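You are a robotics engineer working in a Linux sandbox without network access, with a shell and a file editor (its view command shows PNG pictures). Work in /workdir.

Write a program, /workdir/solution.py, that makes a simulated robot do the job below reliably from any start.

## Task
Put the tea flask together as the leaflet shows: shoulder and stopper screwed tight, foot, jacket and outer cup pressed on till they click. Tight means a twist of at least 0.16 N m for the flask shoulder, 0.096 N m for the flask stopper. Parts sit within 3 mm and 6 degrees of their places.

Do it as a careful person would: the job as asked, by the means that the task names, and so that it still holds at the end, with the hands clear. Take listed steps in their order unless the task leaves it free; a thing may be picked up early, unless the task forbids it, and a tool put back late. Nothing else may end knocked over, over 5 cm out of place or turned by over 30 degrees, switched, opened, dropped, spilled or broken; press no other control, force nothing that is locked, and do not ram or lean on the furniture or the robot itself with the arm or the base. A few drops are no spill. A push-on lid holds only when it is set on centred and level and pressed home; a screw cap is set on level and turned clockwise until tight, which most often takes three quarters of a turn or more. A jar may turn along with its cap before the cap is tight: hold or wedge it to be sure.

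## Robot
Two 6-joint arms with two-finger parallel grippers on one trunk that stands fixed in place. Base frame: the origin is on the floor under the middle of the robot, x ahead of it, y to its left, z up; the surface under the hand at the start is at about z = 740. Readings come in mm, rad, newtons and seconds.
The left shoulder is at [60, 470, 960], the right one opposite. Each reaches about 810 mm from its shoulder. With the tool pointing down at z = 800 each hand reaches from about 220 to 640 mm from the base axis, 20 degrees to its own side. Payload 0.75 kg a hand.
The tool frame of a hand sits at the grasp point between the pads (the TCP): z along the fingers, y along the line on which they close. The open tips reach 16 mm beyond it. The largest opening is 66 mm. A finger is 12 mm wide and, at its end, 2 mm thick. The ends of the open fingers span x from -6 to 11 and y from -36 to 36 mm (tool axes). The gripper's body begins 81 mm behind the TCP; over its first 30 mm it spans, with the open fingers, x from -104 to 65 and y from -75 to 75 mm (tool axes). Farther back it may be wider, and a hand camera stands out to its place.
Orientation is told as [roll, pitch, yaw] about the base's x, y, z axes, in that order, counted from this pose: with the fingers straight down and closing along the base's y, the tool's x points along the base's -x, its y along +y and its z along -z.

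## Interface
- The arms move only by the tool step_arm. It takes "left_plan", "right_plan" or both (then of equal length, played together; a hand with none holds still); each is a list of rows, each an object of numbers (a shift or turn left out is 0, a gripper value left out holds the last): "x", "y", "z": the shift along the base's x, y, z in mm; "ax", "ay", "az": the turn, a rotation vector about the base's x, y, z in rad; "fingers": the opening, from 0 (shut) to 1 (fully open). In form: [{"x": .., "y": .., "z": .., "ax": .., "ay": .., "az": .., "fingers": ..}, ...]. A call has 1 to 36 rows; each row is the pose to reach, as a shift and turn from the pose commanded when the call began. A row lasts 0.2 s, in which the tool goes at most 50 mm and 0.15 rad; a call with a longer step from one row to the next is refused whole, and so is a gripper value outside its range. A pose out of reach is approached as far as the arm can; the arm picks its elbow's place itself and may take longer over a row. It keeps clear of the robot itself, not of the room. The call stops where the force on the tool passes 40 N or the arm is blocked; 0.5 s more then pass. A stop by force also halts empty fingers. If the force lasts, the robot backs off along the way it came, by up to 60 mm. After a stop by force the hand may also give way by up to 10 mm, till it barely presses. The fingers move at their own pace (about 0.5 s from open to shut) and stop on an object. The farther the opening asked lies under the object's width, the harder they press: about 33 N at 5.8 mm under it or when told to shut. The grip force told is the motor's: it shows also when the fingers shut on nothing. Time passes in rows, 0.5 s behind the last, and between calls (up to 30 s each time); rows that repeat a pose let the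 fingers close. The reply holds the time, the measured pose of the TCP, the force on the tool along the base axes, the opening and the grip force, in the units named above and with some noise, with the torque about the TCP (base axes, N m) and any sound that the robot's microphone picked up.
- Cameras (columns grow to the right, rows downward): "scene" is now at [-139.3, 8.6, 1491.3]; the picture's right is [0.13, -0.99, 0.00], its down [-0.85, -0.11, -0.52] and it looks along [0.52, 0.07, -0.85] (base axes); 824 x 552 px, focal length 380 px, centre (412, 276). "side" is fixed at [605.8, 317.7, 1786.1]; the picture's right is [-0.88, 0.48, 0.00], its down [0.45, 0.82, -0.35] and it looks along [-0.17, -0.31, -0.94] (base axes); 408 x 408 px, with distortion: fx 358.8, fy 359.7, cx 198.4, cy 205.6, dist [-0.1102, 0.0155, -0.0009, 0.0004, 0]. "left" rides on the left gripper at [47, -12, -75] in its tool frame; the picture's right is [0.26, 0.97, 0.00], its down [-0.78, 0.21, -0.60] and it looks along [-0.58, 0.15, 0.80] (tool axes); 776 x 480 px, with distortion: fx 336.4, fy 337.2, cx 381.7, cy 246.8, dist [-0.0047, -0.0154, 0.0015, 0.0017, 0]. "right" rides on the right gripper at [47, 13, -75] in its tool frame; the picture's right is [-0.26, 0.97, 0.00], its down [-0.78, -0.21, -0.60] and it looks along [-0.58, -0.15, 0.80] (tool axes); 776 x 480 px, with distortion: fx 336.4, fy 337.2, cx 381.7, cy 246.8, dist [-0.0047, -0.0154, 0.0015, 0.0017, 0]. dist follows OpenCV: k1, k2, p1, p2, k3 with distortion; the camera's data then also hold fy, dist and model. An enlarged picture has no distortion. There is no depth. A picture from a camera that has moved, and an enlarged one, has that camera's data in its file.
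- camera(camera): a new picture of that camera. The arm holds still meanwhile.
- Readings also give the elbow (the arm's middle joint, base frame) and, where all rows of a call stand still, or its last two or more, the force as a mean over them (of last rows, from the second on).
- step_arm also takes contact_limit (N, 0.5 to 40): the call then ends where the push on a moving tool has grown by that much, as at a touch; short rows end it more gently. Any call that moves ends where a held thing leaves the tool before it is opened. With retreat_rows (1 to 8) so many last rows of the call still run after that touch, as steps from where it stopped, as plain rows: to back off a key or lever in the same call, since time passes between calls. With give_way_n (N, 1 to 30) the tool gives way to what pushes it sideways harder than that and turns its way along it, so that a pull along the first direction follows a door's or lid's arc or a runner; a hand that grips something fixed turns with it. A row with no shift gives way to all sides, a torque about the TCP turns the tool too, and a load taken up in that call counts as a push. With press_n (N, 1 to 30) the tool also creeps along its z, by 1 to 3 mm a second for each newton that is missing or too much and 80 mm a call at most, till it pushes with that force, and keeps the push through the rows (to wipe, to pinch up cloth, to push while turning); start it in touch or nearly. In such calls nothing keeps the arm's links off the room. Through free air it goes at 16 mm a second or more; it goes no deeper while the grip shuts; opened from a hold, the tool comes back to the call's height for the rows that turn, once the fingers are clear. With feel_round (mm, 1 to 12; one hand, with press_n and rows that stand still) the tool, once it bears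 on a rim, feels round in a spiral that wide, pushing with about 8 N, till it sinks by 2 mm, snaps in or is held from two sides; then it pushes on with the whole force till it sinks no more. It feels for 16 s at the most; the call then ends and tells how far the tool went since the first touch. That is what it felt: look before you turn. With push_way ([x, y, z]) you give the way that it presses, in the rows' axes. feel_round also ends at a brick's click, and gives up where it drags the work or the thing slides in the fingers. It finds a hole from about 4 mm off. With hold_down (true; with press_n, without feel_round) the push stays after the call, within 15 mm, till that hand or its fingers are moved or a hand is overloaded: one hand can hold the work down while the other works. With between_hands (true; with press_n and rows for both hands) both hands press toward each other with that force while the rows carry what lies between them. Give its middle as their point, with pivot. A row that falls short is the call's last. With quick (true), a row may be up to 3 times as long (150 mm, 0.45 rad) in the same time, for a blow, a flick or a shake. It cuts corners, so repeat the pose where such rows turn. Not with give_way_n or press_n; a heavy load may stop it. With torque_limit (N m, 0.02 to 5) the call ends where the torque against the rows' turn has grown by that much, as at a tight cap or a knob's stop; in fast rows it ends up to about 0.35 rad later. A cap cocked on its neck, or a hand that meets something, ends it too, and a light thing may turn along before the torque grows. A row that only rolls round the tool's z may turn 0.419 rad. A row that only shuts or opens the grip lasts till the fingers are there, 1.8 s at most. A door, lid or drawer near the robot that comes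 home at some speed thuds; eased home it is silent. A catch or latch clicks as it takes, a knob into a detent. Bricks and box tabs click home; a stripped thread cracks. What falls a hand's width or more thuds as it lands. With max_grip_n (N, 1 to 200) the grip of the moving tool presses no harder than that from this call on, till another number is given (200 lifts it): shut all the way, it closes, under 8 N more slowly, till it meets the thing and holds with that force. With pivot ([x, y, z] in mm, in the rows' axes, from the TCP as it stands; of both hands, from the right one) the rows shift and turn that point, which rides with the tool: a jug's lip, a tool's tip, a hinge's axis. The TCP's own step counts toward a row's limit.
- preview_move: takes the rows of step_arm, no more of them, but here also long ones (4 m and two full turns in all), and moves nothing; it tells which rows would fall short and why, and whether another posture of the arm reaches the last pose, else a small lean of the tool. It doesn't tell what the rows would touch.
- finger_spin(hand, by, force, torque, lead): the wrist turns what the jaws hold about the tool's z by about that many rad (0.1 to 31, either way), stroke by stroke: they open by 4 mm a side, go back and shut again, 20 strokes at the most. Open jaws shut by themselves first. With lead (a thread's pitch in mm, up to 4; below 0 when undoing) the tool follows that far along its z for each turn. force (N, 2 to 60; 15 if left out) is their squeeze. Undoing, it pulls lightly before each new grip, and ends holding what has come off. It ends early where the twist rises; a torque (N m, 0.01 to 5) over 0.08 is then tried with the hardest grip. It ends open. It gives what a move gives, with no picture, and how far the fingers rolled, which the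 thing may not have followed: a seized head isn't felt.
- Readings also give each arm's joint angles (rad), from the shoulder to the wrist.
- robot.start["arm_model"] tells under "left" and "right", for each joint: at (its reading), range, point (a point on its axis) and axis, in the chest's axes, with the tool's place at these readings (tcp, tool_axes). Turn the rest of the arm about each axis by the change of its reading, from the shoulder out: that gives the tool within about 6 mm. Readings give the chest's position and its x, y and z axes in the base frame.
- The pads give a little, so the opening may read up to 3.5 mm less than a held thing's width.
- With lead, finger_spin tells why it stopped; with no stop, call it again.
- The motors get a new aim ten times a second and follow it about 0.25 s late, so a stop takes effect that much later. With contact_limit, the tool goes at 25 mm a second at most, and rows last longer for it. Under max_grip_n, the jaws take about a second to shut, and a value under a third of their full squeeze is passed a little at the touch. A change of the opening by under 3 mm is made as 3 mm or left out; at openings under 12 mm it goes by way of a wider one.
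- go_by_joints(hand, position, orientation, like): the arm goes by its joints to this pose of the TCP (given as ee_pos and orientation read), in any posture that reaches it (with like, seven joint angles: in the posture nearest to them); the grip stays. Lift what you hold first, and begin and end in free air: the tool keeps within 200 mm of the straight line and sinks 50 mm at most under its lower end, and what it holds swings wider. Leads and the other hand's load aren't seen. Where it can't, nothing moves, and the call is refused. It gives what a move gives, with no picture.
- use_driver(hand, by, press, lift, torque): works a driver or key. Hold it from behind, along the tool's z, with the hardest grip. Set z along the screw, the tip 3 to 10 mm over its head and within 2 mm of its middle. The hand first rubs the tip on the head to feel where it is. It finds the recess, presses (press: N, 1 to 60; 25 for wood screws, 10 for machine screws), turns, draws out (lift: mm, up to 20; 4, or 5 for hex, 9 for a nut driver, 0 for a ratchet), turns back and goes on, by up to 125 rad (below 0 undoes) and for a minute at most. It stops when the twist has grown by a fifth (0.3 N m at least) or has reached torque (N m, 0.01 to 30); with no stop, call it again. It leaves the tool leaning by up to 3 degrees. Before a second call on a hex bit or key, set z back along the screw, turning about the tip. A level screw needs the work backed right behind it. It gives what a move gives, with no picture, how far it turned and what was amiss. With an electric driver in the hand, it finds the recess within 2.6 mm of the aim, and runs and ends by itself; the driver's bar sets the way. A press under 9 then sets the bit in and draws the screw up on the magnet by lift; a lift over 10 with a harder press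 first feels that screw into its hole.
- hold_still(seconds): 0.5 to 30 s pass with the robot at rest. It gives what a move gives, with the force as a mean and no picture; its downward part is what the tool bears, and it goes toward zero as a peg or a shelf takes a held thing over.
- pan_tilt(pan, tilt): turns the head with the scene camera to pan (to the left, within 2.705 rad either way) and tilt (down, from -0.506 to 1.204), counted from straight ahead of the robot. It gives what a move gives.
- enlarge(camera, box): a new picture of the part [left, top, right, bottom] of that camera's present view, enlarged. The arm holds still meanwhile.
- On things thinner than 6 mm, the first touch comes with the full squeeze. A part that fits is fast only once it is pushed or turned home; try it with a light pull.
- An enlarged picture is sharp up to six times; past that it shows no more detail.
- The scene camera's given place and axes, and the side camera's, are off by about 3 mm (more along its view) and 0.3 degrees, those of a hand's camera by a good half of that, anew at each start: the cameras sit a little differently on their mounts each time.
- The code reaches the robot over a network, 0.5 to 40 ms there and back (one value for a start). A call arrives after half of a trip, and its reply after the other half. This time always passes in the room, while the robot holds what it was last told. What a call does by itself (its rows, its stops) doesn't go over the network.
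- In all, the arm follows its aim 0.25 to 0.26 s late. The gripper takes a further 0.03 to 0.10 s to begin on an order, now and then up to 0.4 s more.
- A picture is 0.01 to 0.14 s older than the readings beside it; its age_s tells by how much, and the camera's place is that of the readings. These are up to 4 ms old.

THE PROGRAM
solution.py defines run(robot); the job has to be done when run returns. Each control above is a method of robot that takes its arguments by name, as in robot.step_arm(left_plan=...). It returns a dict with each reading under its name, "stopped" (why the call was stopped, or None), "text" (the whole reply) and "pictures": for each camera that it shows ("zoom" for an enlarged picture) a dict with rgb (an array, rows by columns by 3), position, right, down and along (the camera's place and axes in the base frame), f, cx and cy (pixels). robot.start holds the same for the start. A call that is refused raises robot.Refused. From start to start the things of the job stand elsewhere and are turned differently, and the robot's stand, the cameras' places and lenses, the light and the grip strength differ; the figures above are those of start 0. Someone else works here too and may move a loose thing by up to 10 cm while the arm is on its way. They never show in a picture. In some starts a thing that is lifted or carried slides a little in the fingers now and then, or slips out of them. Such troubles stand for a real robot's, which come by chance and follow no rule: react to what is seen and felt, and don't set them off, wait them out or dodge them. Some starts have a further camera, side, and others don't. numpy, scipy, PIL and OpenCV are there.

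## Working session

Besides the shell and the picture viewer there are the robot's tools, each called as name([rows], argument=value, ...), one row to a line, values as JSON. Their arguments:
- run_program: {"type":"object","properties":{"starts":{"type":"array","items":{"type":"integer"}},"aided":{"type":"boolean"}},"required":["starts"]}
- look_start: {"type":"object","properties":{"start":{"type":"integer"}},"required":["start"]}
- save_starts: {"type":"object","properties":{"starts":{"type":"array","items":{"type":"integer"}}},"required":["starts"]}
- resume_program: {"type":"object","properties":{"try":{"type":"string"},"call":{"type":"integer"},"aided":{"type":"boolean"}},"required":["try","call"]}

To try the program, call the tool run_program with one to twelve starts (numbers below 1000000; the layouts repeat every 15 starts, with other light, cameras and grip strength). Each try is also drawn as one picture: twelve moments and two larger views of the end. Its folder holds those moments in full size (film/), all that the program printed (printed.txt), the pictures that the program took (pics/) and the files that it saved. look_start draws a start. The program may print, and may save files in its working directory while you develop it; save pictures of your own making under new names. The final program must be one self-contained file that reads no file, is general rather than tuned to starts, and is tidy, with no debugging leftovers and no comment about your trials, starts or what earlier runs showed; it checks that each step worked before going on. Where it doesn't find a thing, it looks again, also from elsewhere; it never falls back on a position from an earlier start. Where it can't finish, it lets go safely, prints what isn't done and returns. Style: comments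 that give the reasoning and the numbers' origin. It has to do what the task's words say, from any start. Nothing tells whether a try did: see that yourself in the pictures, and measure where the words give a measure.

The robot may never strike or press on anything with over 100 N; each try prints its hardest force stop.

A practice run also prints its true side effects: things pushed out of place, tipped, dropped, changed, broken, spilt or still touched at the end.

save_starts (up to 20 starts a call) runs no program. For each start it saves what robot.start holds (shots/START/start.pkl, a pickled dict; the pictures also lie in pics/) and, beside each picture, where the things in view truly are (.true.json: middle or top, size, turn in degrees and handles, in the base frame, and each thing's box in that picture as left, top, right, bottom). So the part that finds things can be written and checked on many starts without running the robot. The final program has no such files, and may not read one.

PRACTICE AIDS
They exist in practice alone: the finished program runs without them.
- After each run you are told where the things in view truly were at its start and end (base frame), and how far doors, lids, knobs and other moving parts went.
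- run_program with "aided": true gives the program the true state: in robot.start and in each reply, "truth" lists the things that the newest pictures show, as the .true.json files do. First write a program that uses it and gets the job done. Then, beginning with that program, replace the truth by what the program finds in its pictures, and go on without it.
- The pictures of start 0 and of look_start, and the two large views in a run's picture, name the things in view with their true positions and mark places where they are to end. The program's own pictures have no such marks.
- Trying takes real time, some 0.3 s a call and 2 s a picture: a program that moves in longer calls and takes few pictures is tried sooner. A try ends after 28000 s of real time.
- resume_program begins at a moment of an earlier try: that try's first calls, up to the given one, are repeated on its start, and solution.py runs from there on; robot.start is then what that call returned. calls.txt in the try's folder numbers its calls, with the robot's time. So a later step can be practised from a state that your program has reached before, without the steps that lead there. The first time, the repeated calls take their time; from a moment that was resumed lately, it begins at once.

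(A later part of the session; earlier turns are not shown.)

```bash
cd /workdir; ls -R runs; cat runs/002_start0/calls.txt | cut -c1-200; head -c 4500 runs/002_start0/printed.txt | tail -c 4200
```

```text
runs:
002_start0

runs/002_start0:
calls.txt
film
film.png
pics
printed.txt
solution.py

runs/002_start0/film:
00_0s.png
01_0s.png
02_0s.png
03_3s.png
04_3s.png
05_3s.png
06_3s.png
07_3s.png
08_3s.png
09_4s.png
10_4s.png
11_4s.png

runs/002_start0/pics:
000_left.json
000_left.png
000_right.json
000_right.png
000_scene.json
000_scene.png
000_side.json
000_side.png
002_scene.json
002_scene.png
003_zoom.json
003_zoom.png
004_zoom.json
004_zoom.png
005_zoom.json
005_zoom.png
006_zoom.json
006_zoom.png
007_zoom.json
007_zoom.png
1 3.4 s step_arm
2 3.4 s camera
3 3.5 s enlarge
4 3.5 s enlarge
5 3.6 s enlarge
6 3.6 s enlarge
7 3.7 s enlarge
ngles', 'right_elbow', 'chest position', 'chest axes', 'head pan, tilt', 'truth', 'pictures', 'arm_model'])
[{'name': 'flask boot', 'centre': [537.0, 70.0, 746.0], 'size': [69.0, 69.0, 13.0], 'yaw': 22.0, 'tilt': 0, 'foot_top_z': [740.0, 753.0]}, {'name': 'liner cushion', 'centre': [631.0, 151.0, 752.0], 'size': [40.0, 38.0, 24.0], 'yaw': -52.0, 'tilt': 0, 'foot_top_z': [740.0, 764.0]}, {'name': 'steel liner', 'centre': [375.0, 269.0, 764.0], 'size': [47.0, 47.0, 170.0], 'yaw': -146.0, 'tilt': 90, 'foot_top_z': [740.0, 787.0]}, {'name': 'carry loop', 'centre': [457.0, -291.0, 748.0], 'size': [98.0, 68.0, 16.0], 'yaw': 63.0, 'tilt': 0, 'foot_top_z': [740.0, 756.0]}, {'name': 'neck gasket', 'centre': [393.0, -18.0, 745.0], 'size': [45.0, 45.0, 10.0], 'yaw': 147.0, 'tilt': 0, 'foot_top_z': [740.0, 750.0]}, {'name': 'tea strainer', 'centre': [522.0, -10.0, 767.0], 'size': [33.0, 33.0, 54.0], 'yaw': -5.0, 'tilt': 0, 'foot_top_z': [740.0, 794.0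]}, {'name': 'inner cup', 'centre': [449.0, -174.0, 764.0], 'size': [49.0, 49.0, 47.0], 'yaw': 50.0, 'tilt': 0, 'foot_top_z': [740.0, 787.0]}, {'name': 'flask foot', 'centre': [537.0, 203.0, 755.0], 'size': [59.0, 59.0, 30.0], 'yaw': -169.0, 'tilt': 0, 'foot_top_z': [740.0, 770.0]}, {'name': 'flask jacket', 'centre': [277.0, 268.0, 772.0], 'size': [65.0, 65.0, 158.0], 'yaw': 101.0, 'tilt': 89, 'foot_top_z': [737.0, 806.0]}, {'name': 'flask shoulder', 'centre': [291.0, -50.0, 767.0], 'size': [60.0, 60.0, 54.0], 'yaw': 9.0, 'tilt': 0, 'foot_top_z': [740.0, 794.0]}, {'name': 'flask stopper', 'centre': [609.0, -89.0, 753.0], 'size': [39.0, 39.0, 26.0], 'yaw': -34.0, 'tilt': 0, 'foot_top_z': [740.0, 766.0]}, {'name': 'outer cup', 'centre': [377.0, 471.0, 766.0], 'size': [57.0, 57.0, 52.0], 'yaw': -74.0, 'tilt': 0, 'foot_top_z': [740.0, 792.0]}, {'name': 'liner block', 'centre': [610.0, 290.0, 752.0], 'size': [70.0, 70.0, 24.0], 'yaw': -90.0, 'tilt': 0, 'foot_top_z': [740.0, 764.0]}]
t: 3.4
left_ee_pos: [342.6, 631.1, 1025.1]
left_orientation: [-0.009, 0.003, -0.002]
left_ft_force: [-5.6, -1.4, -2.7]
left_moment: [0.13, -0.15, 0.01]
left_opening: 66.0
left_gripper_force: 0.1
left_joint angles: [-0.522, -0.099, 0.0, 1.801, 0.005, 1.447, -0.525]
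left_elbow: [86.1, 485.0, 1263.9]
right_ee_pos: [321.1, -540.1, 1025.8]
right_orientation: [0.009, 0.019, 0.001]
right_ft_force: [-0.3, 0.5, -2.7]
right_moment: [-0.07, -0.15, 0.01]
right_opening: 66.0
right_gripper_force: 0.0
right_joint angles: [-0.264, -0.271, 0.0, 1.974, 0.002, 1.461, -0.267]
right_elbow: [38.1, -464.0, 1264.9]
left joints allow a turn about the tool's z of: [2.443, -3.491]
right joints allow a turn about the tool's z of: [3.316, -2.793]
chest position: [-0.1, 0.0, 959.8]
chest axes: [[1.0, 0.0, 0.0], [0.0, 1.0, 0.0], [0.0, 0.0, 1.0]]
head pan, tilt: [0.126, 1.021]
dict_keys(['stopped', 'text', 't', 'left_ee_pos', 'left_orientation', 'left_ft_force', 'left_moment', 'left_opening', 'left_gripper_force', 'left_joint angles', 'left_elbow', 'right_ee_pos', 'right_orientation', 'right_ft_force', 'right_moment', 'right_opening', 'right_gripper_force', 'right_joint angles', 'right_elbow', "left joints allow a turn about the tool's z of", "right joints allow a turn about the tool's z of", 'chest position', 'chest axes', 'head pan, tilt', 'truth', 'pictures']) dict_keys([])
3.68 times; it has an f, cx and cy of its own {'position': array([-139.3,    8.6, 1491.3]), 'right': array([ 0.1256, -0.9921,  0.    ]), 'down': array([-0.8462, -0.1071, -0.522 ]), 'along': array([ 0.5178,  0.0655, -0.853 ]), 'f': 1396.6, 'cx': 125.0, 'cy': 923.7, 'age_s': 0.034} (552, 824, 3)
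7.36 times; it has an f, cx and cy of its own {'position': array([-139.3,    8.6, 1491.3]), 'right': array([ 0.1256, -0.9921,  0.    ]), 'down': array([-0.8462, -0.1071, -0.522 ]), 'along': array([ 0.5178,  0.0655, -0.853 ]), 'f': 2793.2, 'cx': 169.1, 'cy': 1737.0, 'age_s': 0.028} (552, 824, 3)
7.36 times; it has an f, cx and cy of its own {'position': array([-139.3,    8.6, 1491.3]), 'right': array([ 0.1256, -0.9921,  0.    ]), 'down': array([-0.8462, -0.1071, -0.522 ]), 'along': array([ 0.5178,  0.0655, -0.853 ]), 'f': 2793.2, 'cx': -493.3, 'cy': 1700.2, 'age_s': 0.045} (552, 824, 3)
```

```bash
cd /workdir; python3 -c "
from PIL import Image
W=Image.new('RGB',(1648,1104))
for i,n in enumerate([4,5,6,7]):
    W.paste(Image.open(f'runs/002_start0/pics/00{n}_zoom.png'),((i%2)*824,(i//2)*552))
W.save('pics/leaf.png')
"
```

```text
(no output)
```

View /workdir/pics/leaf.png

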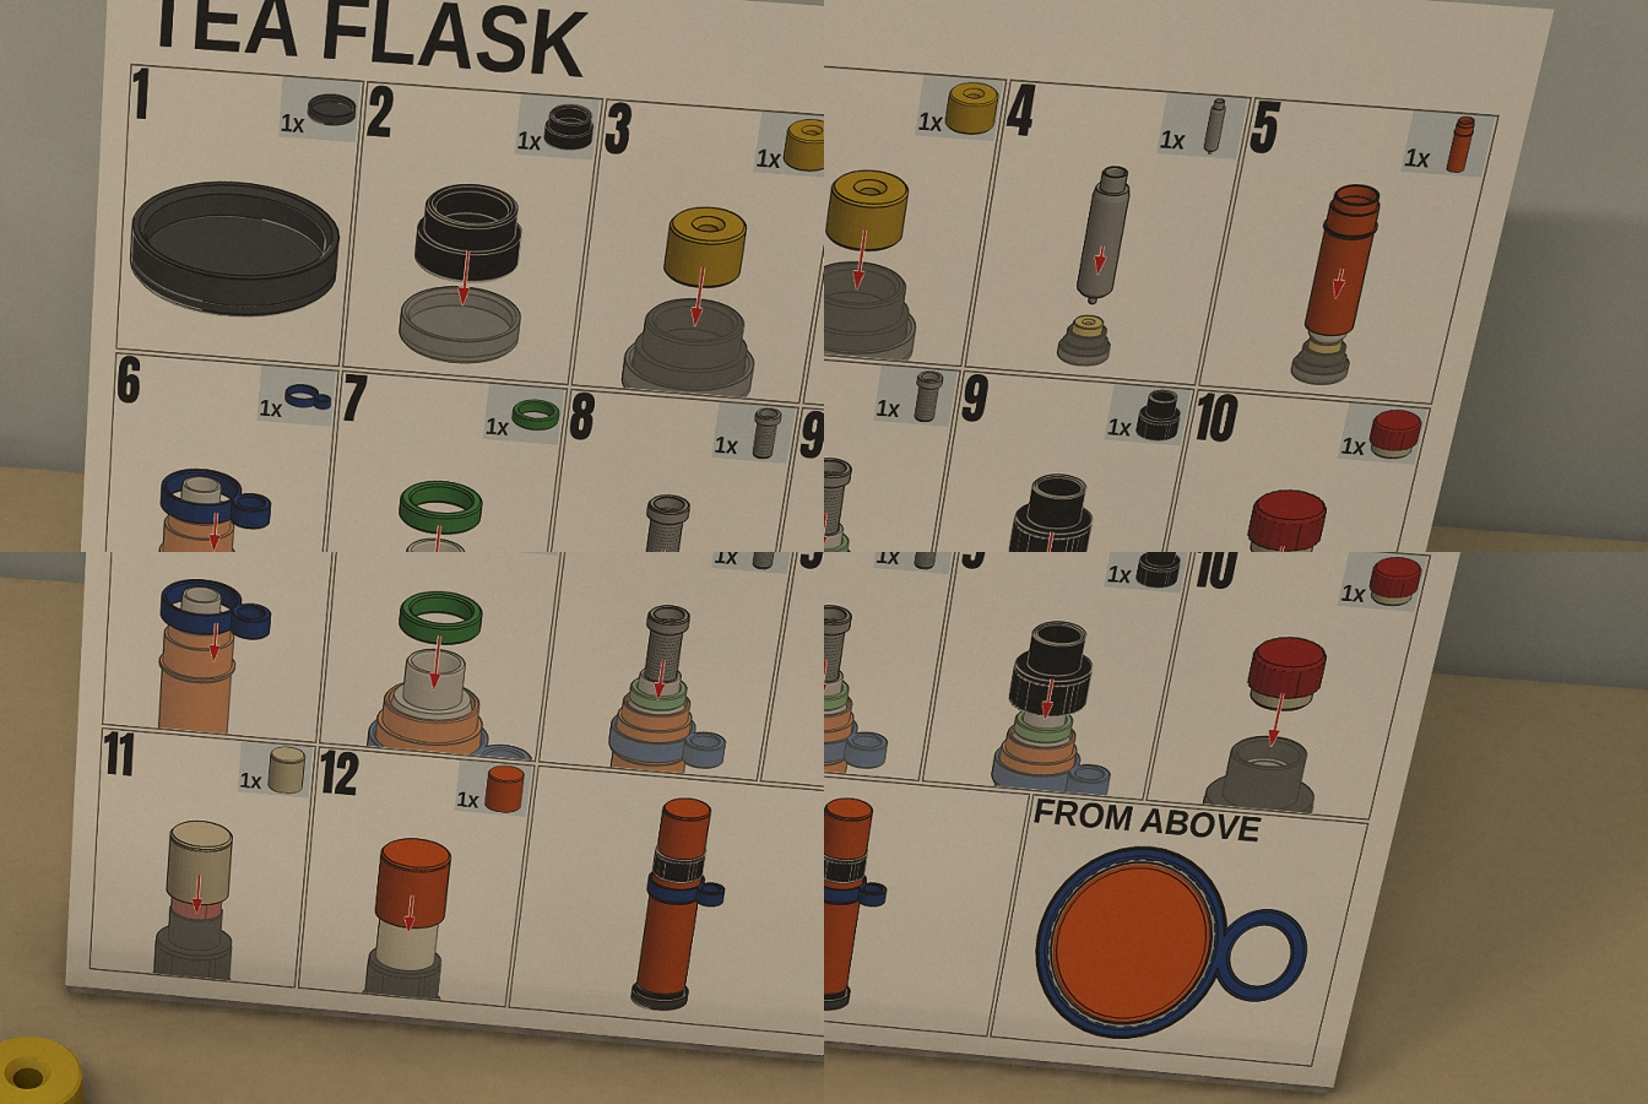

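```bash
cd /workdir; cat > solution.py <<'EOF'
import numpy as np, pickle, time, os
from PIL import Image
def run(robot):
    r=robot.start
    print(os.getcwd())
    truth=r['truth']
    rows=lambda x,y,z,n:[dict(x=x*(i+1)/n,y=y*(i+1)/n,z=z*(i+1)/n) for i in range(n)]
    r=robot.step_arm(left_plan=rows(-50,500,50,14),right_plan=rows(-50,-350,50,14))
    r=robot.camera(camera='scene')
    p=r['pictures']['scene']
    def px(P):
        d=np.array(P)-p['position']; return np.array([p['cx']+p['f']*d@p['right']/(d@p['along']),p['cy']+p['f']*d@p['down']/(d@p['along'])])
    out={}
    for t in truth:
        c=px(t['centre']); w=45
        t0=time.time()
        z=robot.enlarge(camera='scene',box=[int(c[0]-w),int(c[1]-w*.66),int(c[0]+w),int(c[1]+w*.66)])
        print(t['name'],z['pictures']['zoom']['rgb'].shape,z['pictures']['zoom']['f'],z.keys(),time.time()-t0)
        out[t['name']]=z['pictures']['zoom']
    pickle.dump(out,open('zooms.pkl','wb'))
EOF
```

```text
(no output)
```

run_program(starts=[0], aided=true)

```text
start 0: the program ran to its end; ended at 4 s after 15 calls; force stops 0; side effects: none; picture: runs/003_start0/film.png
truly, at the start (base frame, mm): flask boot middle [537.0, 70.0, 746.0], turned 22.0 degrees; liner cushion middle [631.0, 151.0, 752.0], turned -52.0 degrees; steel liner middle [375.0, 269.0, 764.0], turned -146.0 degrees; carry loop middle [457.0, -291.0, 748.0], turned 63.0 degrees; neck gasket middle [393.0, -18.0, 745.0], turned 147.0 degrees; tea strainer middle [522.0, -10.0, 767.0], turned -5.0 degrees; inner cup middle [449.0, -174.0, 764.0], turned 50.0 degrees; flask foot middle [537.0, 203.0, 755.0], turned -169.0 degrees; flask jacket middle [277.0, 268.0, 772.0], turned 101.0 degrees; flask shoulder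 middle [291.0, -50.0, 767.0], turned 9.0 degrees; flask stopper middle [609.0, -89.0, 753.0], turned -34.0 degrees; outer cup middle [377.0, 471.0, 766.0], turned -74.0 degrees; liner block middle [610.0, 290.0, 752.0], turned -90.0 degrees
truly, at the end (base frame, mm): flask boot middle [537.0, 70.0, 746.0], turned 22.0 degrees; liner cushion middle [631.0, 151.0, 752.0], turned -52.0 degrees; steel liner middle [375.0, 269.0, 764.0], turned -146.0 degrees; carry loop middle [457.0, -291.0, 748.0], turned 63.0 degrees; neck gasket middle [393.0, -18.0, 745.0], turned 147.0 degrees; tea strainer middle [522.0, -10.0, 767.0], turned -5.0 degrees; inner cup middle [449.0, -174.0, 764.0], turned 50.0 degrees; flask foot middle [537.0, 203.0, 755.0], turned -169.0 degrees; flask jacket middle [277.0, 268.0, 772.0], turned 101.0 degrees; flask shoulder middle [291.0, -50.0, 767.0], turned 9.0 degrees; flask stopper middle [609.0, -89.0, 753.0], turned -34.0 degrees; outer cup middle [377.0, 471.0, 766.0], turned -74.0 degrees
/workdir/runs/003_start0
flask boot (552, 824, 3) 3474.6 dict_keys(['stopped', 'text', '9.16 times; it has an f, cx and cy of its own', 'truth', 'pictures']) 0.4796934127807617
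liner cushion (552, 824, 3) 3474.6 dict_keys(['stopped', 'text', '9.16 times; it has an f, cx and cy of its own', 'truth', 'pictures']) 0.4143028259277344
steel liner (552, 824, 3) 3474.6 dict_keys(['stopped', 'text', '9.16 times; it has an f, cx and cy of its own', 'truth', 'pictures']) 0.40877628326416016
carry loop (552, 824, 3) 3474.6 dict_keys(['stopped', 'text', '9.16 times; it has an f, cx and cy of its own', 'truth', 'pictures']) 0.42339324951171875
neck gasket (552, 824, 3) 3474.6 dict_keys(['stopped', 'text', '9.16 times; it has an f, cx and cy of its own', 'truth', 'pictures']) 0.4341094493865967
tea strainer (552, 824, 3) 3474.6 dict_keys(['stopped', 'text', '9.16 times; it has an f, cx and cy of its own', 'truth', 'pictures']) 0.45238423347473145
inner cup (552, 824, 3) 3474.6 dict_keys(['stopped', 'text', '9.16 times; it has an f, cx and cy of its own', 'truth', 'pictures']) 0.40221405029296875
flask foot (552, 824, 3) 3474.6 dict_keys(['stopped', 'text', '9.16 times; it has an f, cx and cy of its own', 'truth', 'pictures']) 0.4265429973602295
flask jacket (552, 824, 3) 3474.6 dict_keys(['stopped', 'text', '9.16 times; it has an f, cx and cy of its own', 'truth', 'pictures']) 0.40965795516967773
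flask shoulder (552, 824, 3) 3474.6 dict_keys(['stopped', 'text', '9.16 times; it has an f, cx and cy of its own', 'truth', 'pictures']) 0.4130396842956543
flask stopper (552, 824, 3) 3474.6 dict_keys(['stopped', 'text', '9.16 times; it has an f, cx and cy of its own', 'truth', 'pictures']) 0.42380690574645996
outer cup (552, 824, 3) 3474.6 dict_keys(['stopped', 'text', '9.16 times; it has an f, cx and cy of its own', 'truth', 'pictures']) 0.3809933662414551
liner block (552, 824, 3) 3474.6 dict_keys(['stopped', 'text', '9.16 times; it has an f, cx and cy of its own', 'truth', 'pictures']) 0.3966062068939209
```

```bash
cd /workdir; d=$(ls -d runs/* | tail -1); ls $d; cut -c1-250 $d/printed.txt | head -4; python3 -c "
from PIL import Image
import pickle,numpy as np
o=pickle.load(open('$d/zooms.pkl','rb'))
W=Image.new('RGB',(1750,1050))
k=0
for n,p in o.items():
    im=Image.fromarray(np.clip((p['rgb']/255.)**0.7*280,0,255).astype('uint8'))
    if 'jacket' in n: W.paste(im.crop((0,100,824,450)).resize((700,297)),(350,700))
    elif 'steel' in n: W.paste(im.crop((0,80,824,470)).resize((700,331)),(1050,700))
    else:
        W.paste(im.crop((237,101,587,451)),((k%5)*350,(k//5)*350));k+=1
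W.save('pics/parts.png')
"
```

```text
calls.txt
film
film.png
pics
printed.txt
solution.py
zooms.pkl
/workdir/runs/003_start0
flask boot (552, 824, 3) 3474.6 dict_keys(['stopped', 'text', '9.16 times; it has an f, cx and cy of its own', 'truth', 'pictures']) 0.4796934127807617
liner cushion (552, 824, 3) 3474.6 dict_keys(['stopped', 'text', '9.16 times; it has an f, cx and cy of its own', 'truth', 'pictures']) 0.4143028259277344
steel liner (552, 824, 3) 3474.6 dict_keys(['stopped', 'text', '9.16 times; it has an f, cx and cy of its own', 'truth', 'pictures']) 0.40877628326416016
```

View /workdir/pics/parts.png

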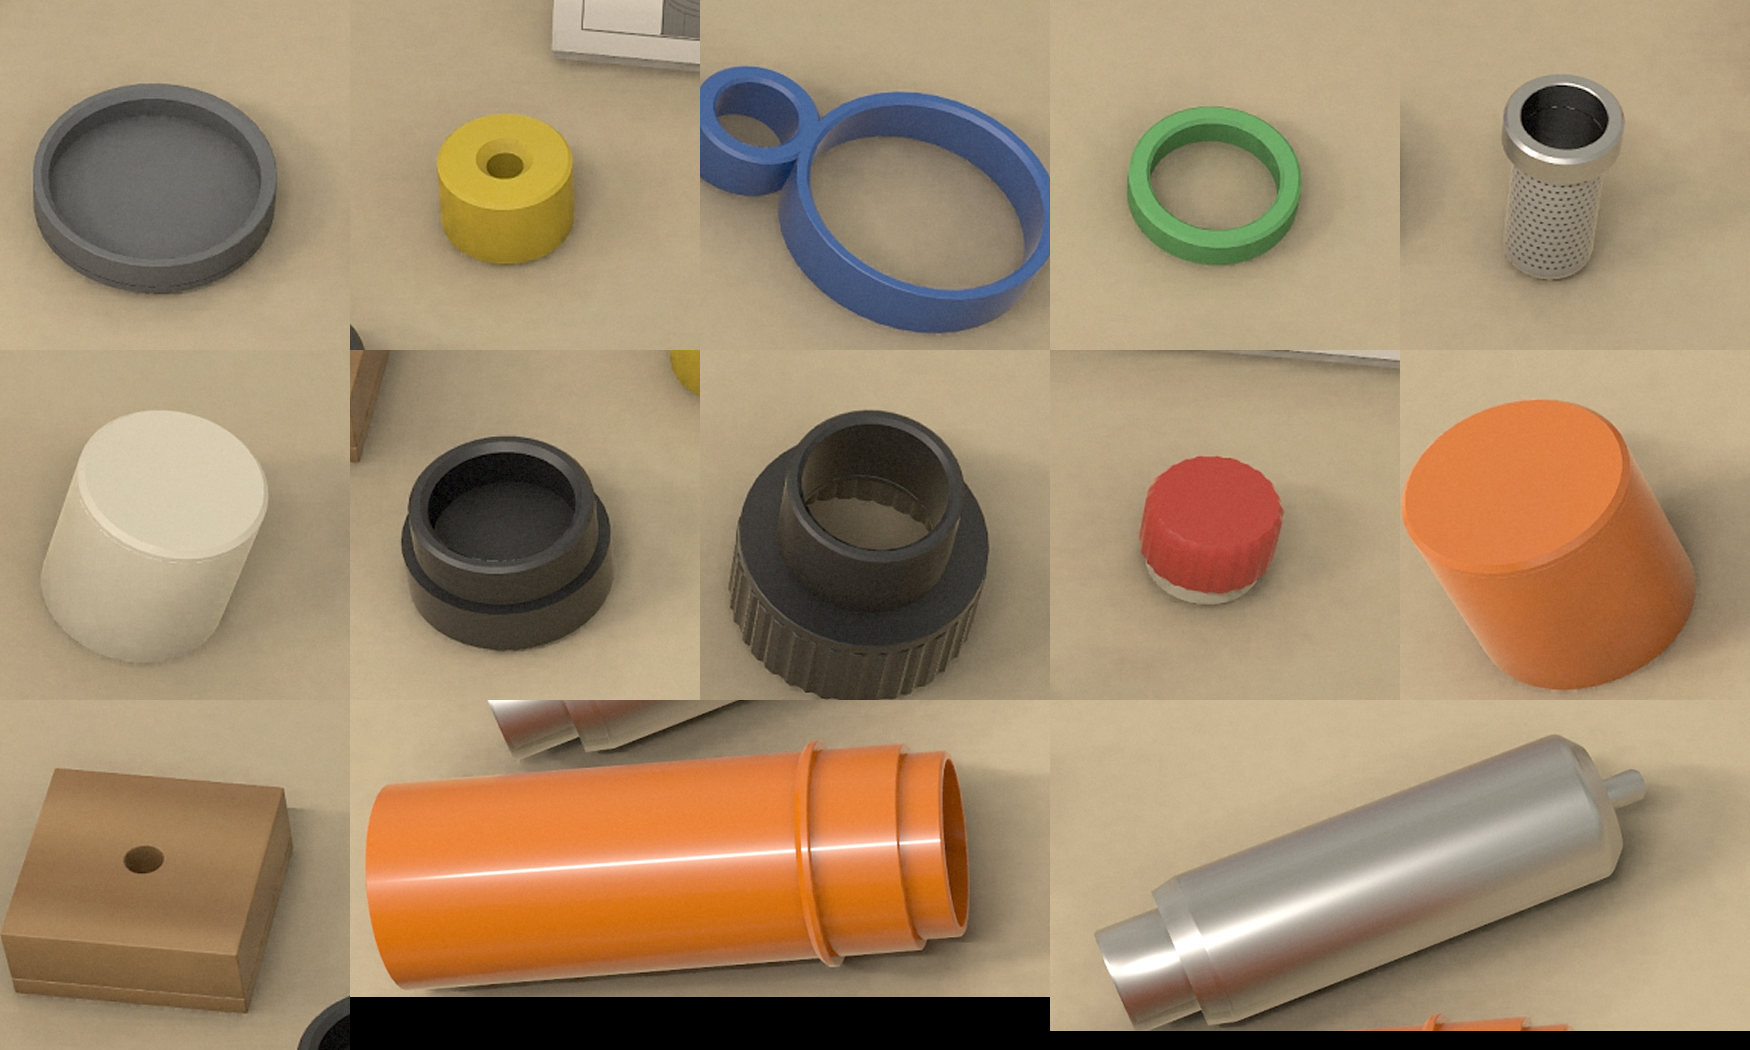

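```bash
cd /workdir; df -h . | tail -1; python3 -c "
import pickle,numpy as np
np.set_printoptions(precision=3,suppress=True,linewidth=200)
for s in range(15):
    d=pickle.load(open(f'shots/{s}/start.pkl','rb'))
    p=d['pictures']
    print(s,p['scene']['position'],round(p['scene']['f']),d['head pan, tilt'],p['left']['f'],d['left_ee_pos'],d['right_ee_pos'],d['chest position'],d['arm_model']['left']['point'][1],p['side']['position'] if 'side' in p else None)
import json,glob
for s in range(15):
    seen={}
    for f in glob.glob(f'shots/{s}/pics/*.true.json'):
        for t in json.load(open(f))['things']: seen[t['name']]=t
    print(s,[(n,t['centre'],t['yaw']) for n,t in seen.items() if n.split()[-1] not in 'boot cushion liner loop gasket strainer cup foot jacket shoulder stopper'.split()], seen['flask boot']['foot_top_z'])
"
```

```text
/dev/vda        252G  1.5G   80G   2% /
0 [-139.3    8.6 1491.3] 380 [0.126, 1.021] 336.4 [395.5, 134.0, 969.5] [370.7, -192.8, 977.3] [-0.1, 0.0, 959.8] [60.0, 470.0, 0.0] [ 605.8  317.7 1786.1]
1 [-134.2   22.6 1501.1] 394 [0.3, 0.887] 336.4 [346.8, 304.6, 1032.2] [289.3, 0.1, 948.1] [-0.0, 0.2, 959.9] [60.0, 470.0, 0.0] [ 228.3  -78.6 1847.3]
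2 [-138.    29.6 1499.4] 359 [0.407, 0.908] 336.4 [282.9, 64.9, 1057.2] [359.7, -213.3, 984.5] [0.0, 0.1, 959.9] [60.0, 470.0, 0.0] [ -29.1  333.  2174.8]
3 [-137.3    5.1 1493. ] 343 [0.073, 0.997] 336.4 [356.5, 219.5, 1016.7] [324.1, -142.2, 1003.0] [-0.0, -0.2, 960.1] [60.0, 470.0, 0.0] [ 228.   318.  1836.8]
4 [-135.8   25.1 1499.9] 361 [0.339, 0.902] 336.4 [378.2, 178.7, 973.3] [320.7, -150.8, 1065.4] [0.1, -0.1, 960.1] [60.0, 470.0, 0.0] [ 166.2  161.7 1766.2]
5 [-128.1   22.9 1510.6] 428 [0.283, 0.766] 336.4 [308.2, 174.9, 1066.1] [395.8, -133.6, 974.8] [0.1, 0.0, 959.8] [60.0, 470.0, 0.0] [ 271.    42.3 1898.2]
6 [-128.1    5.6 1505.3] 387 [0.072, 0.833] 336.4 [308.5, 174.1, 1079.1] [333.1, -119.1, 1023.9] [0.0, 0.0, 960.0] [60.0, 470.0, 0.0] [ -24.3  -72.8 2098.7]
7 [-129.3    1.5 1503.2] 388 [0.019, 0.859] 336.4 [320.2, 151.8, 1044.9] [283.5, -64.3, 1064.5] [-0.1, -0.1, 960.0] [60.0, 470.0, 0.0] [ 228.  -145.1 1859.4]
8 [-130.8   33.8 1512.6] 402 [0.417, 0.742] 336.4 [367.2, 285.8, 973.7] [349.3, -56.1, 986.1] [0.0, 0.0, 960.1] [60.0, 470.0, 0.0] [ 126.6  -98.7 2083.9]
9 [-131.8   -8.1 1500.2] 310 [-0.106, 0.899] 336.4 [408.0, 262.7, 979.3] [388.6, -152.0, 980.6] [-0.0, -0.2, 960.0] [60.0, 470.0, 0.0] [ 151.1  148.9 1878.7]
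10 [-135.3   22.9 1499.7] 374 [0.309, 0.904] 336.4 [262.4, 124.6, 1071.5] [271.5, -102.4, 1058.6] [0.1, -0.0, 960.0] [60.0, 470.0, 0.0] [ 142.4  252.  1817.1]
11 [-125.9    7.7 1509.3] 345 [0.094, 0.782] 336.4 [261.1, 126.0, 1075.6] [336.8, -108.4, 1000.7] [-0.0, 0.0, 959.9] [60.0, 470.0, 0.0] [ 305.5 -247.1 1769.2]
12 [-130.3    4.6 1501.9] 418 [0.059, 0.876] 336.4 [313.3, 166.9, 1063.1] [385.3, -161.6, 983.4] [0.1, 0.1, 960.0] [60.0, 470.0, 0.0] [ 202.7  355.4 1748.4]
13 [-126.7    9.2 1508.2] 386 [0.113, 0.796] 336.4 [435.4, 369.2, 1066.5] [285.9, -42.2, 1040.6] [-0.0, -0.0, 960.0] [60.0, 470.0, 0.0] [ 216.6  254.5 1848. ]
14 [-139.3    4.3 1490.7] 382 [0.063, 1.03] 336.4 [366.4, 260.0, 1021.1] [339.1, -100.8, 1029.0] [0.1, -0.0, 960.1] [60.0, 470.0, 0.0] [ 123.4   -7.7 1792.4]
0 [('liner block', [610.0, 290.0, 752.0], -90.0)] [740.0, 753.0]
1 [('liner block', [610.0, 340.0, 752.0], -90.0)] [740.0, 753.0]
2 [('flask leaflet', [765.0, -167.0, 873.0], -94.0)] [740.0, 753.0]
3 [('liner block', [610.0, 390.0, 752.0], -90.0)] [740.0, 753.0]
4 [('liner block', [610.0, 340.0, 752.0], -90.0)] [740.0, 753.0]
5 [] [740.0, 753.0]
6 [('flask leaflet', [733.0, -135.0, 873.0], -91.0)] [740.0, 753.0]
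7 [] [740.0, 753.0]
8 [('liner block', [610.0, 440.0, 752.0], -90.0)] [740.0, 753.0]
9 [('liner block', [610.0, 290.0, 752.0], -90.0)] [740.0, 753.0]
10 [] [740.0, 753.0]
11 [] [740.0, 753.0]
12 [] [740.0, 753.0]
13 [('liner block', [610.0, 390.0, 752.0], -90.0)] [740.0, 753.0]
14 [('liner block', [610.0, 340.0, 752.0], -90.0), ('flask leaflet', [740.0, -167.0, 873.0], -98.0)] [740.0, 753.0]
```

View /workdir/runs/003_start0/film.png

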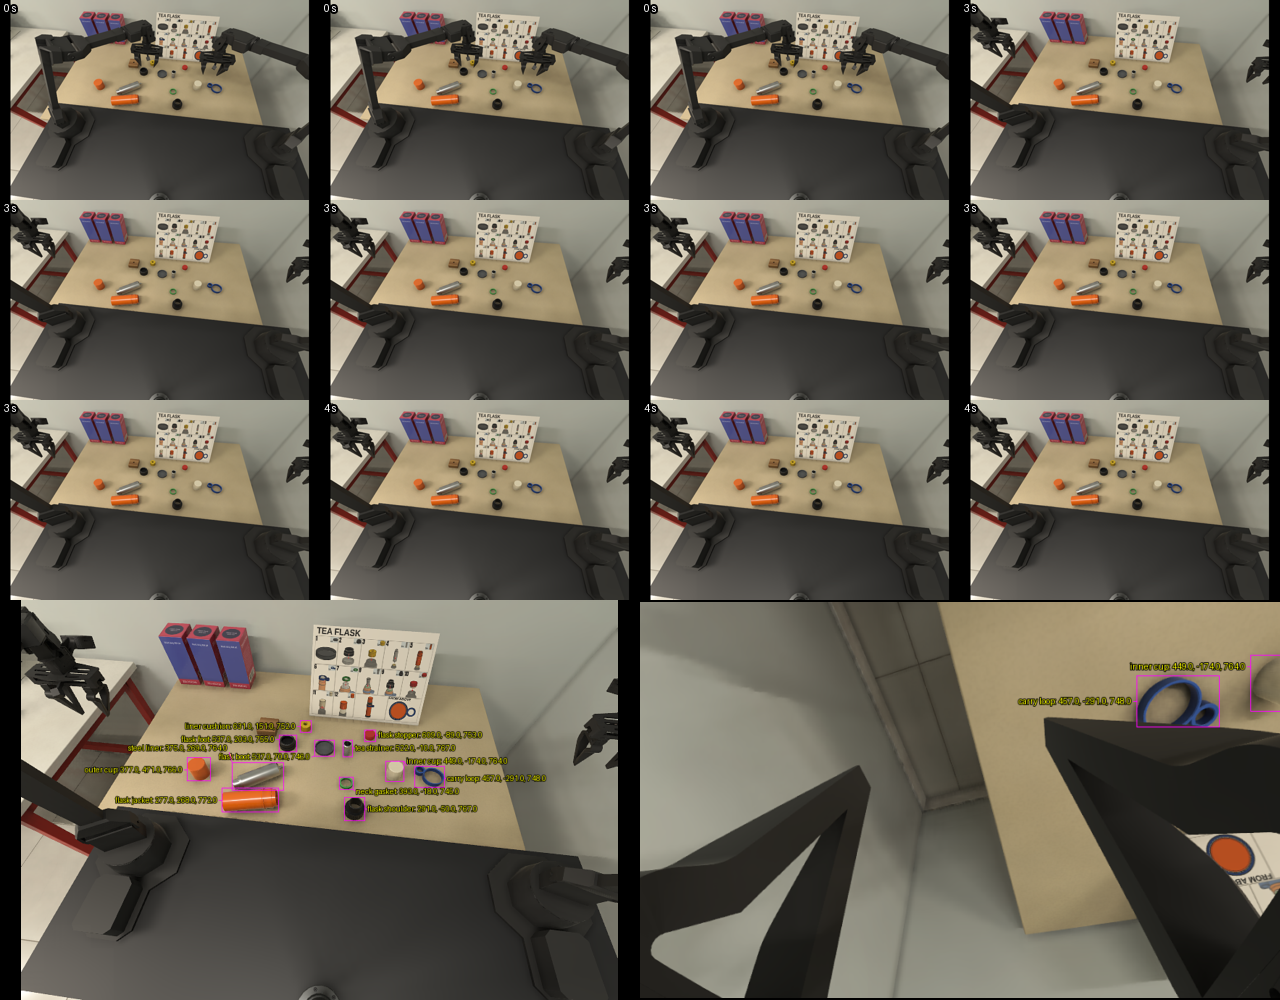

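```bash
mkdir -p /workdir/dev && cd /workdir/dev && cat > kin.py <<'EOF'
import numpy as np
from scipy.spatial.transform import Rotation
UP = np.array([0., 0., 1.])
DOWN_POSE = np.diag([-1., 1., -1.])
def rot(v): return Rotation.from_rotvec(v).as_matrix()
def rotvec(R): return Rotation.from_matrix(R).as_rotvec()
def rot_z(a):
    c, s = np.cos(a), np.sin(a); return np.array([[c, -s, 0], [s, c, 0], [0, 0, 1.]])
def rot_y(a):
    c, s = np.cos(a), np.sin(a); return np.array([[c, 0, s], [0, 1., 0], [-s, 0, c]])
def unit(v): return np.asarray(v, float) / np.linalg.norm(v)
def tool_axes(heading, lean=0.):
    return rot_z(heading) @ rot_y(np.pi - lean)
def read_pose(r, hand):
    return np.array(r[hand + '_ee_pos']), Rotation.from_euler('xyz', r[hand + '_orientation']).as_matrix() @ DOWN_POSE
SH = {'left': np.array([60., 470, 960]), 'right': np.array([60., -470, 960])}
L1, L2, L3, OFF = 305.9, 300.0, 199.7, 0.1965
def fk(hand, q):
    s = -1 if hand == 'left' else 1
    A = rot_z(s*q[0]); E = SH[hand] + A @ rot_y(q[1]+OFF) @ (UP*L1)
    F = A @ rot_y(q[1]+q[2]); W = E + F @ (UP*L2)
    R = F @ rot_z(s*q[3]) @ rot_y(q[4]) @ rot_z(s*q[5])
    return W + R[:,2]*L3, R
EOF
cd /workdir; python3 -c "
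import sys; sys.path.insert(0,'dev')
from kin import *
import pickle
np.set_printoptions(precision=3,suppress=True,linewidth=200)
for s in (0,5,13):
    d=pickle.load(open(f'shots/{s}/start.pkl','rb'))
    for h in ('left','right'):
        q=np.delete(d[h+'_joint angles'],2); p,R=fk(h,q); p2,R2=read_pose(d,h)
        c=d['pictures'][h]
        print(p-p2,rotvec(R@R2.T), R2.T@(c['position']-p2), R2.T@c['along'], R2.T@c['right'])
"
cat > solution.py <<'EOF'
import sys; sys.path.insert(0,'/workdir/dev')
from kin import *
import pickle, time
np.set_printoptions(precision=2,suppress=True,linewidth=200)
def run(robot):
    r=robot.start
    cmd={h:read_pose(r,h) for h in SH}
    log=[]
    def plan(h,p,R,n=None,hold=1):
        d=np.array(p)-cmd[h][0]; w=rotvec(R@cmd[h][1].T)
        n=n or max(1,int(np.ceil(max(np.linalg.norm(d)/35,np.linalg.norm(w)/0.11))))
        rows=[dict(zip(('x','y','z','ax','ay','az'),map(float,np.r_[d,w]*min(1,(i+1)/n)))) for i in range(n+hold)]
        cmd[h]=(np.array(p,float),R); return rows
    def go(h,p,R,n=None,hold=1,tag=''):
        r=robot.step_arm(**{h+'_plan':plan(h,p,R,n,hold)})
        P,Q=read_pose(r,h)
        print(tag,h,np.array(p,float),'err',P-p,np.degrees(rotvec(Q@R.T)),'F',r[h+'_ft_force'],r['stopped'] or '')
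        return r
    def pic(h,r,tag):
        z=robot.camera(camera=h)
        log.append(dict(tag=tag,cam=h,pic=z['pictures'][h],r={k:v for k,v in r.items() if k not in('pictures',)},cmd=dict(cmd)))
    def zoom(P,w,tag):
        d=np.array(P)-S['position']; c=np.array([S['cx']+S['f']*d@S['right']/(d@S['along']),S['cy']+S['f']*d@S['down']/(d@S['along'])])
        z=robot.enlarge(camera='scene',box=[int(c[0]-w),int(c[1]-w*.66),int(c[0]+w),int(c[1]+w*.66)])
        log.append(dict(tag=tag,cam='scene',pic=z['pictures']['zoom'],cmd=dict(cmd)))
    truth=r['truth']
    go('left',[340,640,1020],tool_axes(0)); go('right',[320,-540,1020],tool_axes(0))
    S=robot.camera(camera='scene')['pictures']['scene']
    for t in truth: zoom(t['centre'],60,t['name'])
    R=tool_axes(-0.6)
    for p,hd,ln in (([500,180,900],-.6,0),([500,180,840],-.6,0),([500,180,840],-.6,.5),([500,180,840],-.6,0),([480,180,850],.4,0),([480,180,850],-1.6,0),([480,180,850],-2.6,0),([480,180,850],-.6,0),([600,130,830],-.6,.7),([380,100,900],-.9,0),([380,100,1000],-.9,0),([450,150,850],-.7,0)):
        r=go('left',p,tool_axes(hd,ln)); pic('left',r,'pose'); zoom(np.array(p)+[0,0,50],90,'hand')
    p=np.array([450.,150,850]); R=tool_axes(-.7)
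    for ax in range(3):
        for s in (1,1,1,1,1,1,-1,-1,-1,-1,-1,-1,-1,-1,-1,-1,-1,-1,1,1,1,1,1,1):
            p=p+np.eye(3)[ax]*s*1.5
            r=go('left',p,R,tag='step')
            if int(round(p[ax]/1.5))%3==0: pic('left',r,'step')
    go('left',[340,640,1020],tool_axes(0))
    for p,hd,ln in (([420,-150,900],.7,0),([420,-150,850],.7,0),([460,-130,850],.7,.5),([400,-100,850],1.7,0),([400,-100,850],-.3,0),([560,-70,830],.7,.7)):
        r=go('right',p,tool_axes(hd,ln)); pic('right',r,'pose'); zoom(np.array(p)+[0,0,50],90,'hand')
    pickle.dump((truth,log),open('log.pkl','wb'))
EOF
```

```text
[0.111 0.095 0.326] [-0.    -0.    -0.001] [ 46.218 -11.613 -76.358] [-0.576  0.153  0.803] [ 0.255  0.967 -0.002]
[ 0.214 -0.075 -0.411] [-0.002  0.001 -0.   ] [ 47.648  12.97  -74.867] [-0.576 -0.153  0.803] [-0.258  0.966 -0.001]
[ 0.184  0.087 -0.514] [0.001 0.002 0.   ] [ 46.236 -11.835 -76.6  ] [-0.577  0.151  0.802] [0.254 0.967 0.002]
[-0.249  0.228  0.147] [0.001 0.001 0.001] [ 47.986  12.9   -74.851] [-0.576 -0.154  0.803] [-0.257  0.966  0.001]
[ 0.006 -0.676  0.752] [-0.001 -0.001 -0.002] [ 46.343 -12.161 -76.577] [-0.577  0.154  0.802] [ 0.258  0.966 -0.   ]
[0.333 0.48  0.275] [0.001 0.    0.   ] [ 47.495  13.448 -74.708] [-0.577 -0.154  0.802] [-0.256  0.967  0.001]
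```

run_program(starts=[0], aided=true)

```text
start 0: the program ran to its end; ended at 129 s after 167 calls; force stops 0; side effects: none; picture: runs/004_start0/film.png
truly, at the start (base frame, mm): flask boot middle [537.0, 70.0, 746.0], turned 22.0 degrees; liner cushion middle [631.0, 151.0, 752.0], turned -52.0 degrees; steel liner middle [375.0, 269.0, 764.0], turned -146.0 degrees; carry loop middle [457.0, -291.0, 748.0], turned 63.0 degrees; neck gasket middle [393.0, -18.0, 745.0], turned 147.0 degrees; tea strainer middle [522.0, -10.0, 767.0], turned -5.0 degrees; inner cup middle [449.0, -174.0, 764.0], turned 50.0 degrees; flask foot middle [537.0, 203.0, 755.0], turned -169.0 degrees; flask jacket middle [277.0, 268.0, 772.0], turned 101.0 degrees; flask shoulder middle [291.0, -50.0, 767.0], turned 9.0 degrees; flask stopper middle [609.0, -89.0, 753.0], turned -34.0 degrees; outer cup middle [377.0, 471.0, 766.0], turned -74.0 degrees; liner block middle [610.0, 290.0, 752.0], turned -90.0 degrees
truly, at the end (base frame, mm): flask boot middle [537.0, 70.0, 746.0], turned 22.0 degrees; liner cushion middle [631.0, 151.0, 752.0], turned -52.0 degrees; steel liner middle [375.0, 269.0, 764.0], turned -146.0 degrees; carry loop middle [457.0, -291.0, 748.0], turned 63.0 degrees; neck gasket middle [393.0, -18.0, 745.0], turned 147.0 degrees; tea strainer middle [522.0, -10.0, 767.0], turned -5.0 degrees; inner cup middle [449.0, -174.0, 764.0], turned 50.0 degrees; flask foot middle [537.0, 203.0, 755.0], turned -169.0 degrees; flask jacket middle [277.0, 268.0, 772.0], turned 101.0 degrees; flask shoulder middle [291.0, -50.0, 767.0], turned 9.0 degrees; flask stopper middle [609.0, -89.0, 753.0], turned -34.0 degrees; outer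 cup middle [377.0, 471.0, 766.0], turned -74.0 degrees; flask leaflet middle [793.0, -64.0, 873.0], turned -91.0 degrees; liner block middle [610.0, 290.0, 752.0], turned -90.0 degrees
-1.4] 
step left [450. 150. 856.] err [-4.4  1.9 -8.9] [0.07 1.51 0.01] F [-0.7, 1.2, -2.1] 
step left [450.  150.  857.5] err [ -4.7   2.1 -10.5] [0.22 1.69 0.01] F [-0.3, -0.1, -2.3] 
step left [450. 150. 859.] err [ -5.1   2.4 -11.9] [0.33 1.82 0.01] F [-0.3, 0.9, -2.4] 
step left [450.  150.  857.5] err [ -5.1   2.4 -10.4] [0.33 1.82 0.01] F [0.3, 0.0, -2.3] 
step left [450. 150. 856.] err [-5.1  2.4 -9. ] [0.33 1.82 0.01] F [1.0, -0.8, -2.3] 
step left [450.  150.  854.5] err [-4.9  2.2 -7.5] [0.26 1.73 0.01] F [1.9, -1.5, -0.4] 
step left [450. 150. 853.] err [-4.3  1.7 -6. ] [0.15 1.6  0.01] F [3.6, -3.2, -0.8] 
step left [450.  150.  851.5] err [-3.5  1.3 -4.4] [0.   1.42 0.01] F [3.5, -2.5, 0.6] 
step left [450. 150. 850.] err [-3.2  1.  -2.9] [-0.11  1.29  0.01] F [3.0, -2.8, 0.3] 
step left [450.  150.  848.5] err [-2.7  0.6 -1.9] [-0.26  1.12  0.01] F [4.2, -3.6, 0.6] 
step left [450. 150. 847.] err [-2.6  0.5 -0.8] [-0.3   1.07  0.01] F [4.1, -3.5, 0.3] 
step left [450.  150.  845.5] err [-2.2  0.1  0.7] [-0.37  0.98  0.  ] F [3.9, -3.4, 0.9] 
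step left [450. 150. 844.] err [-2.4  0.   0.9] [-0.43  0.74  0.  ] F [2.5, -3.7, 1.3] 
step left [450.  150.  842.5] err [-2.2 -0.2  2.1] [-0.5   0.65  0.  ] F [3.3, -3.2, 1.9] 
step left [450. 150. 841.] err [-1.9 -0.4  3.6] [-0.54  0.6   0.  ] F [1.8, -3.2, 0.6] 
step left [450.  150.  842.5] err [-1.5 -0.1  2.1] [-0.54  0.6   0.  ] F [3.5, -2.1, 1.0] 
step left [450. 150. 844.] err [-1.5 -0.1  0.6] [-0.54  0.6   0.  ] F [2.3, -1.8, -0.1] 
step left [450.  150.  845.5] err [-1.9  0.2 -0.9] [-0.5   0.65  0.  ] F [-0.6, -0.8, -0.6] 
step left [450. 150. 847.] err [-2.5  0.9 -2.2] [-0.36  0.82  0.  ] F [0.6, -0.3, -0.9] 
step left [450.  150.  848.5] err [-2.9  1.2 -3.7] [-0.3   1.07  0.01] F [-0.3, -0.4, -1.2] 
step left [450. 150. 850.] err [-3.7  1.9 -5.5] [-0.11  1.29  0.01] F [-1.2, 0.2, -1.2] 
 left [ 340.  640. 1020.] err [-2.1 -2.9  5.5] [-1.2 -0.4 -0. ] F [-3.6, -2.6, -1.8] 
 right [ 420. -150.  900.] err [-0.2 -3.4  1.4] [ 0.76  0.34 -0.28] F [-6.0, -4.2, -0.8] 
 right [ 420. -150.  850.] err [ 0.7 -1.5  5.2] [ 0.87  0.21 -0.23] F [-0.4, 0.3, 1.4] 
 right [ 460. -130.  850.] err [ -4.7  -1.9 -13.9] [-0.82  2.08  0.26] F [5.5, 4.6, -2.1] 
 right [ 400. -100.  850.] err [-0.6 -2.4  1.4] [ 0.53  1.28 -0.57] F [-4.7, -4.7, 0.0] 
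 right [ 400. -100.  850.] err [-0.3 -2.2 -2.2] [-0.43 -0.41 -0.12] F [-2.2, -3.5, 0.6] 
 right [560. -70. 830.] err [-4.5 -1.5 -1.7] [0.1  0.84 0.4 ] F [-5.0, -3.9, 2.2]
```

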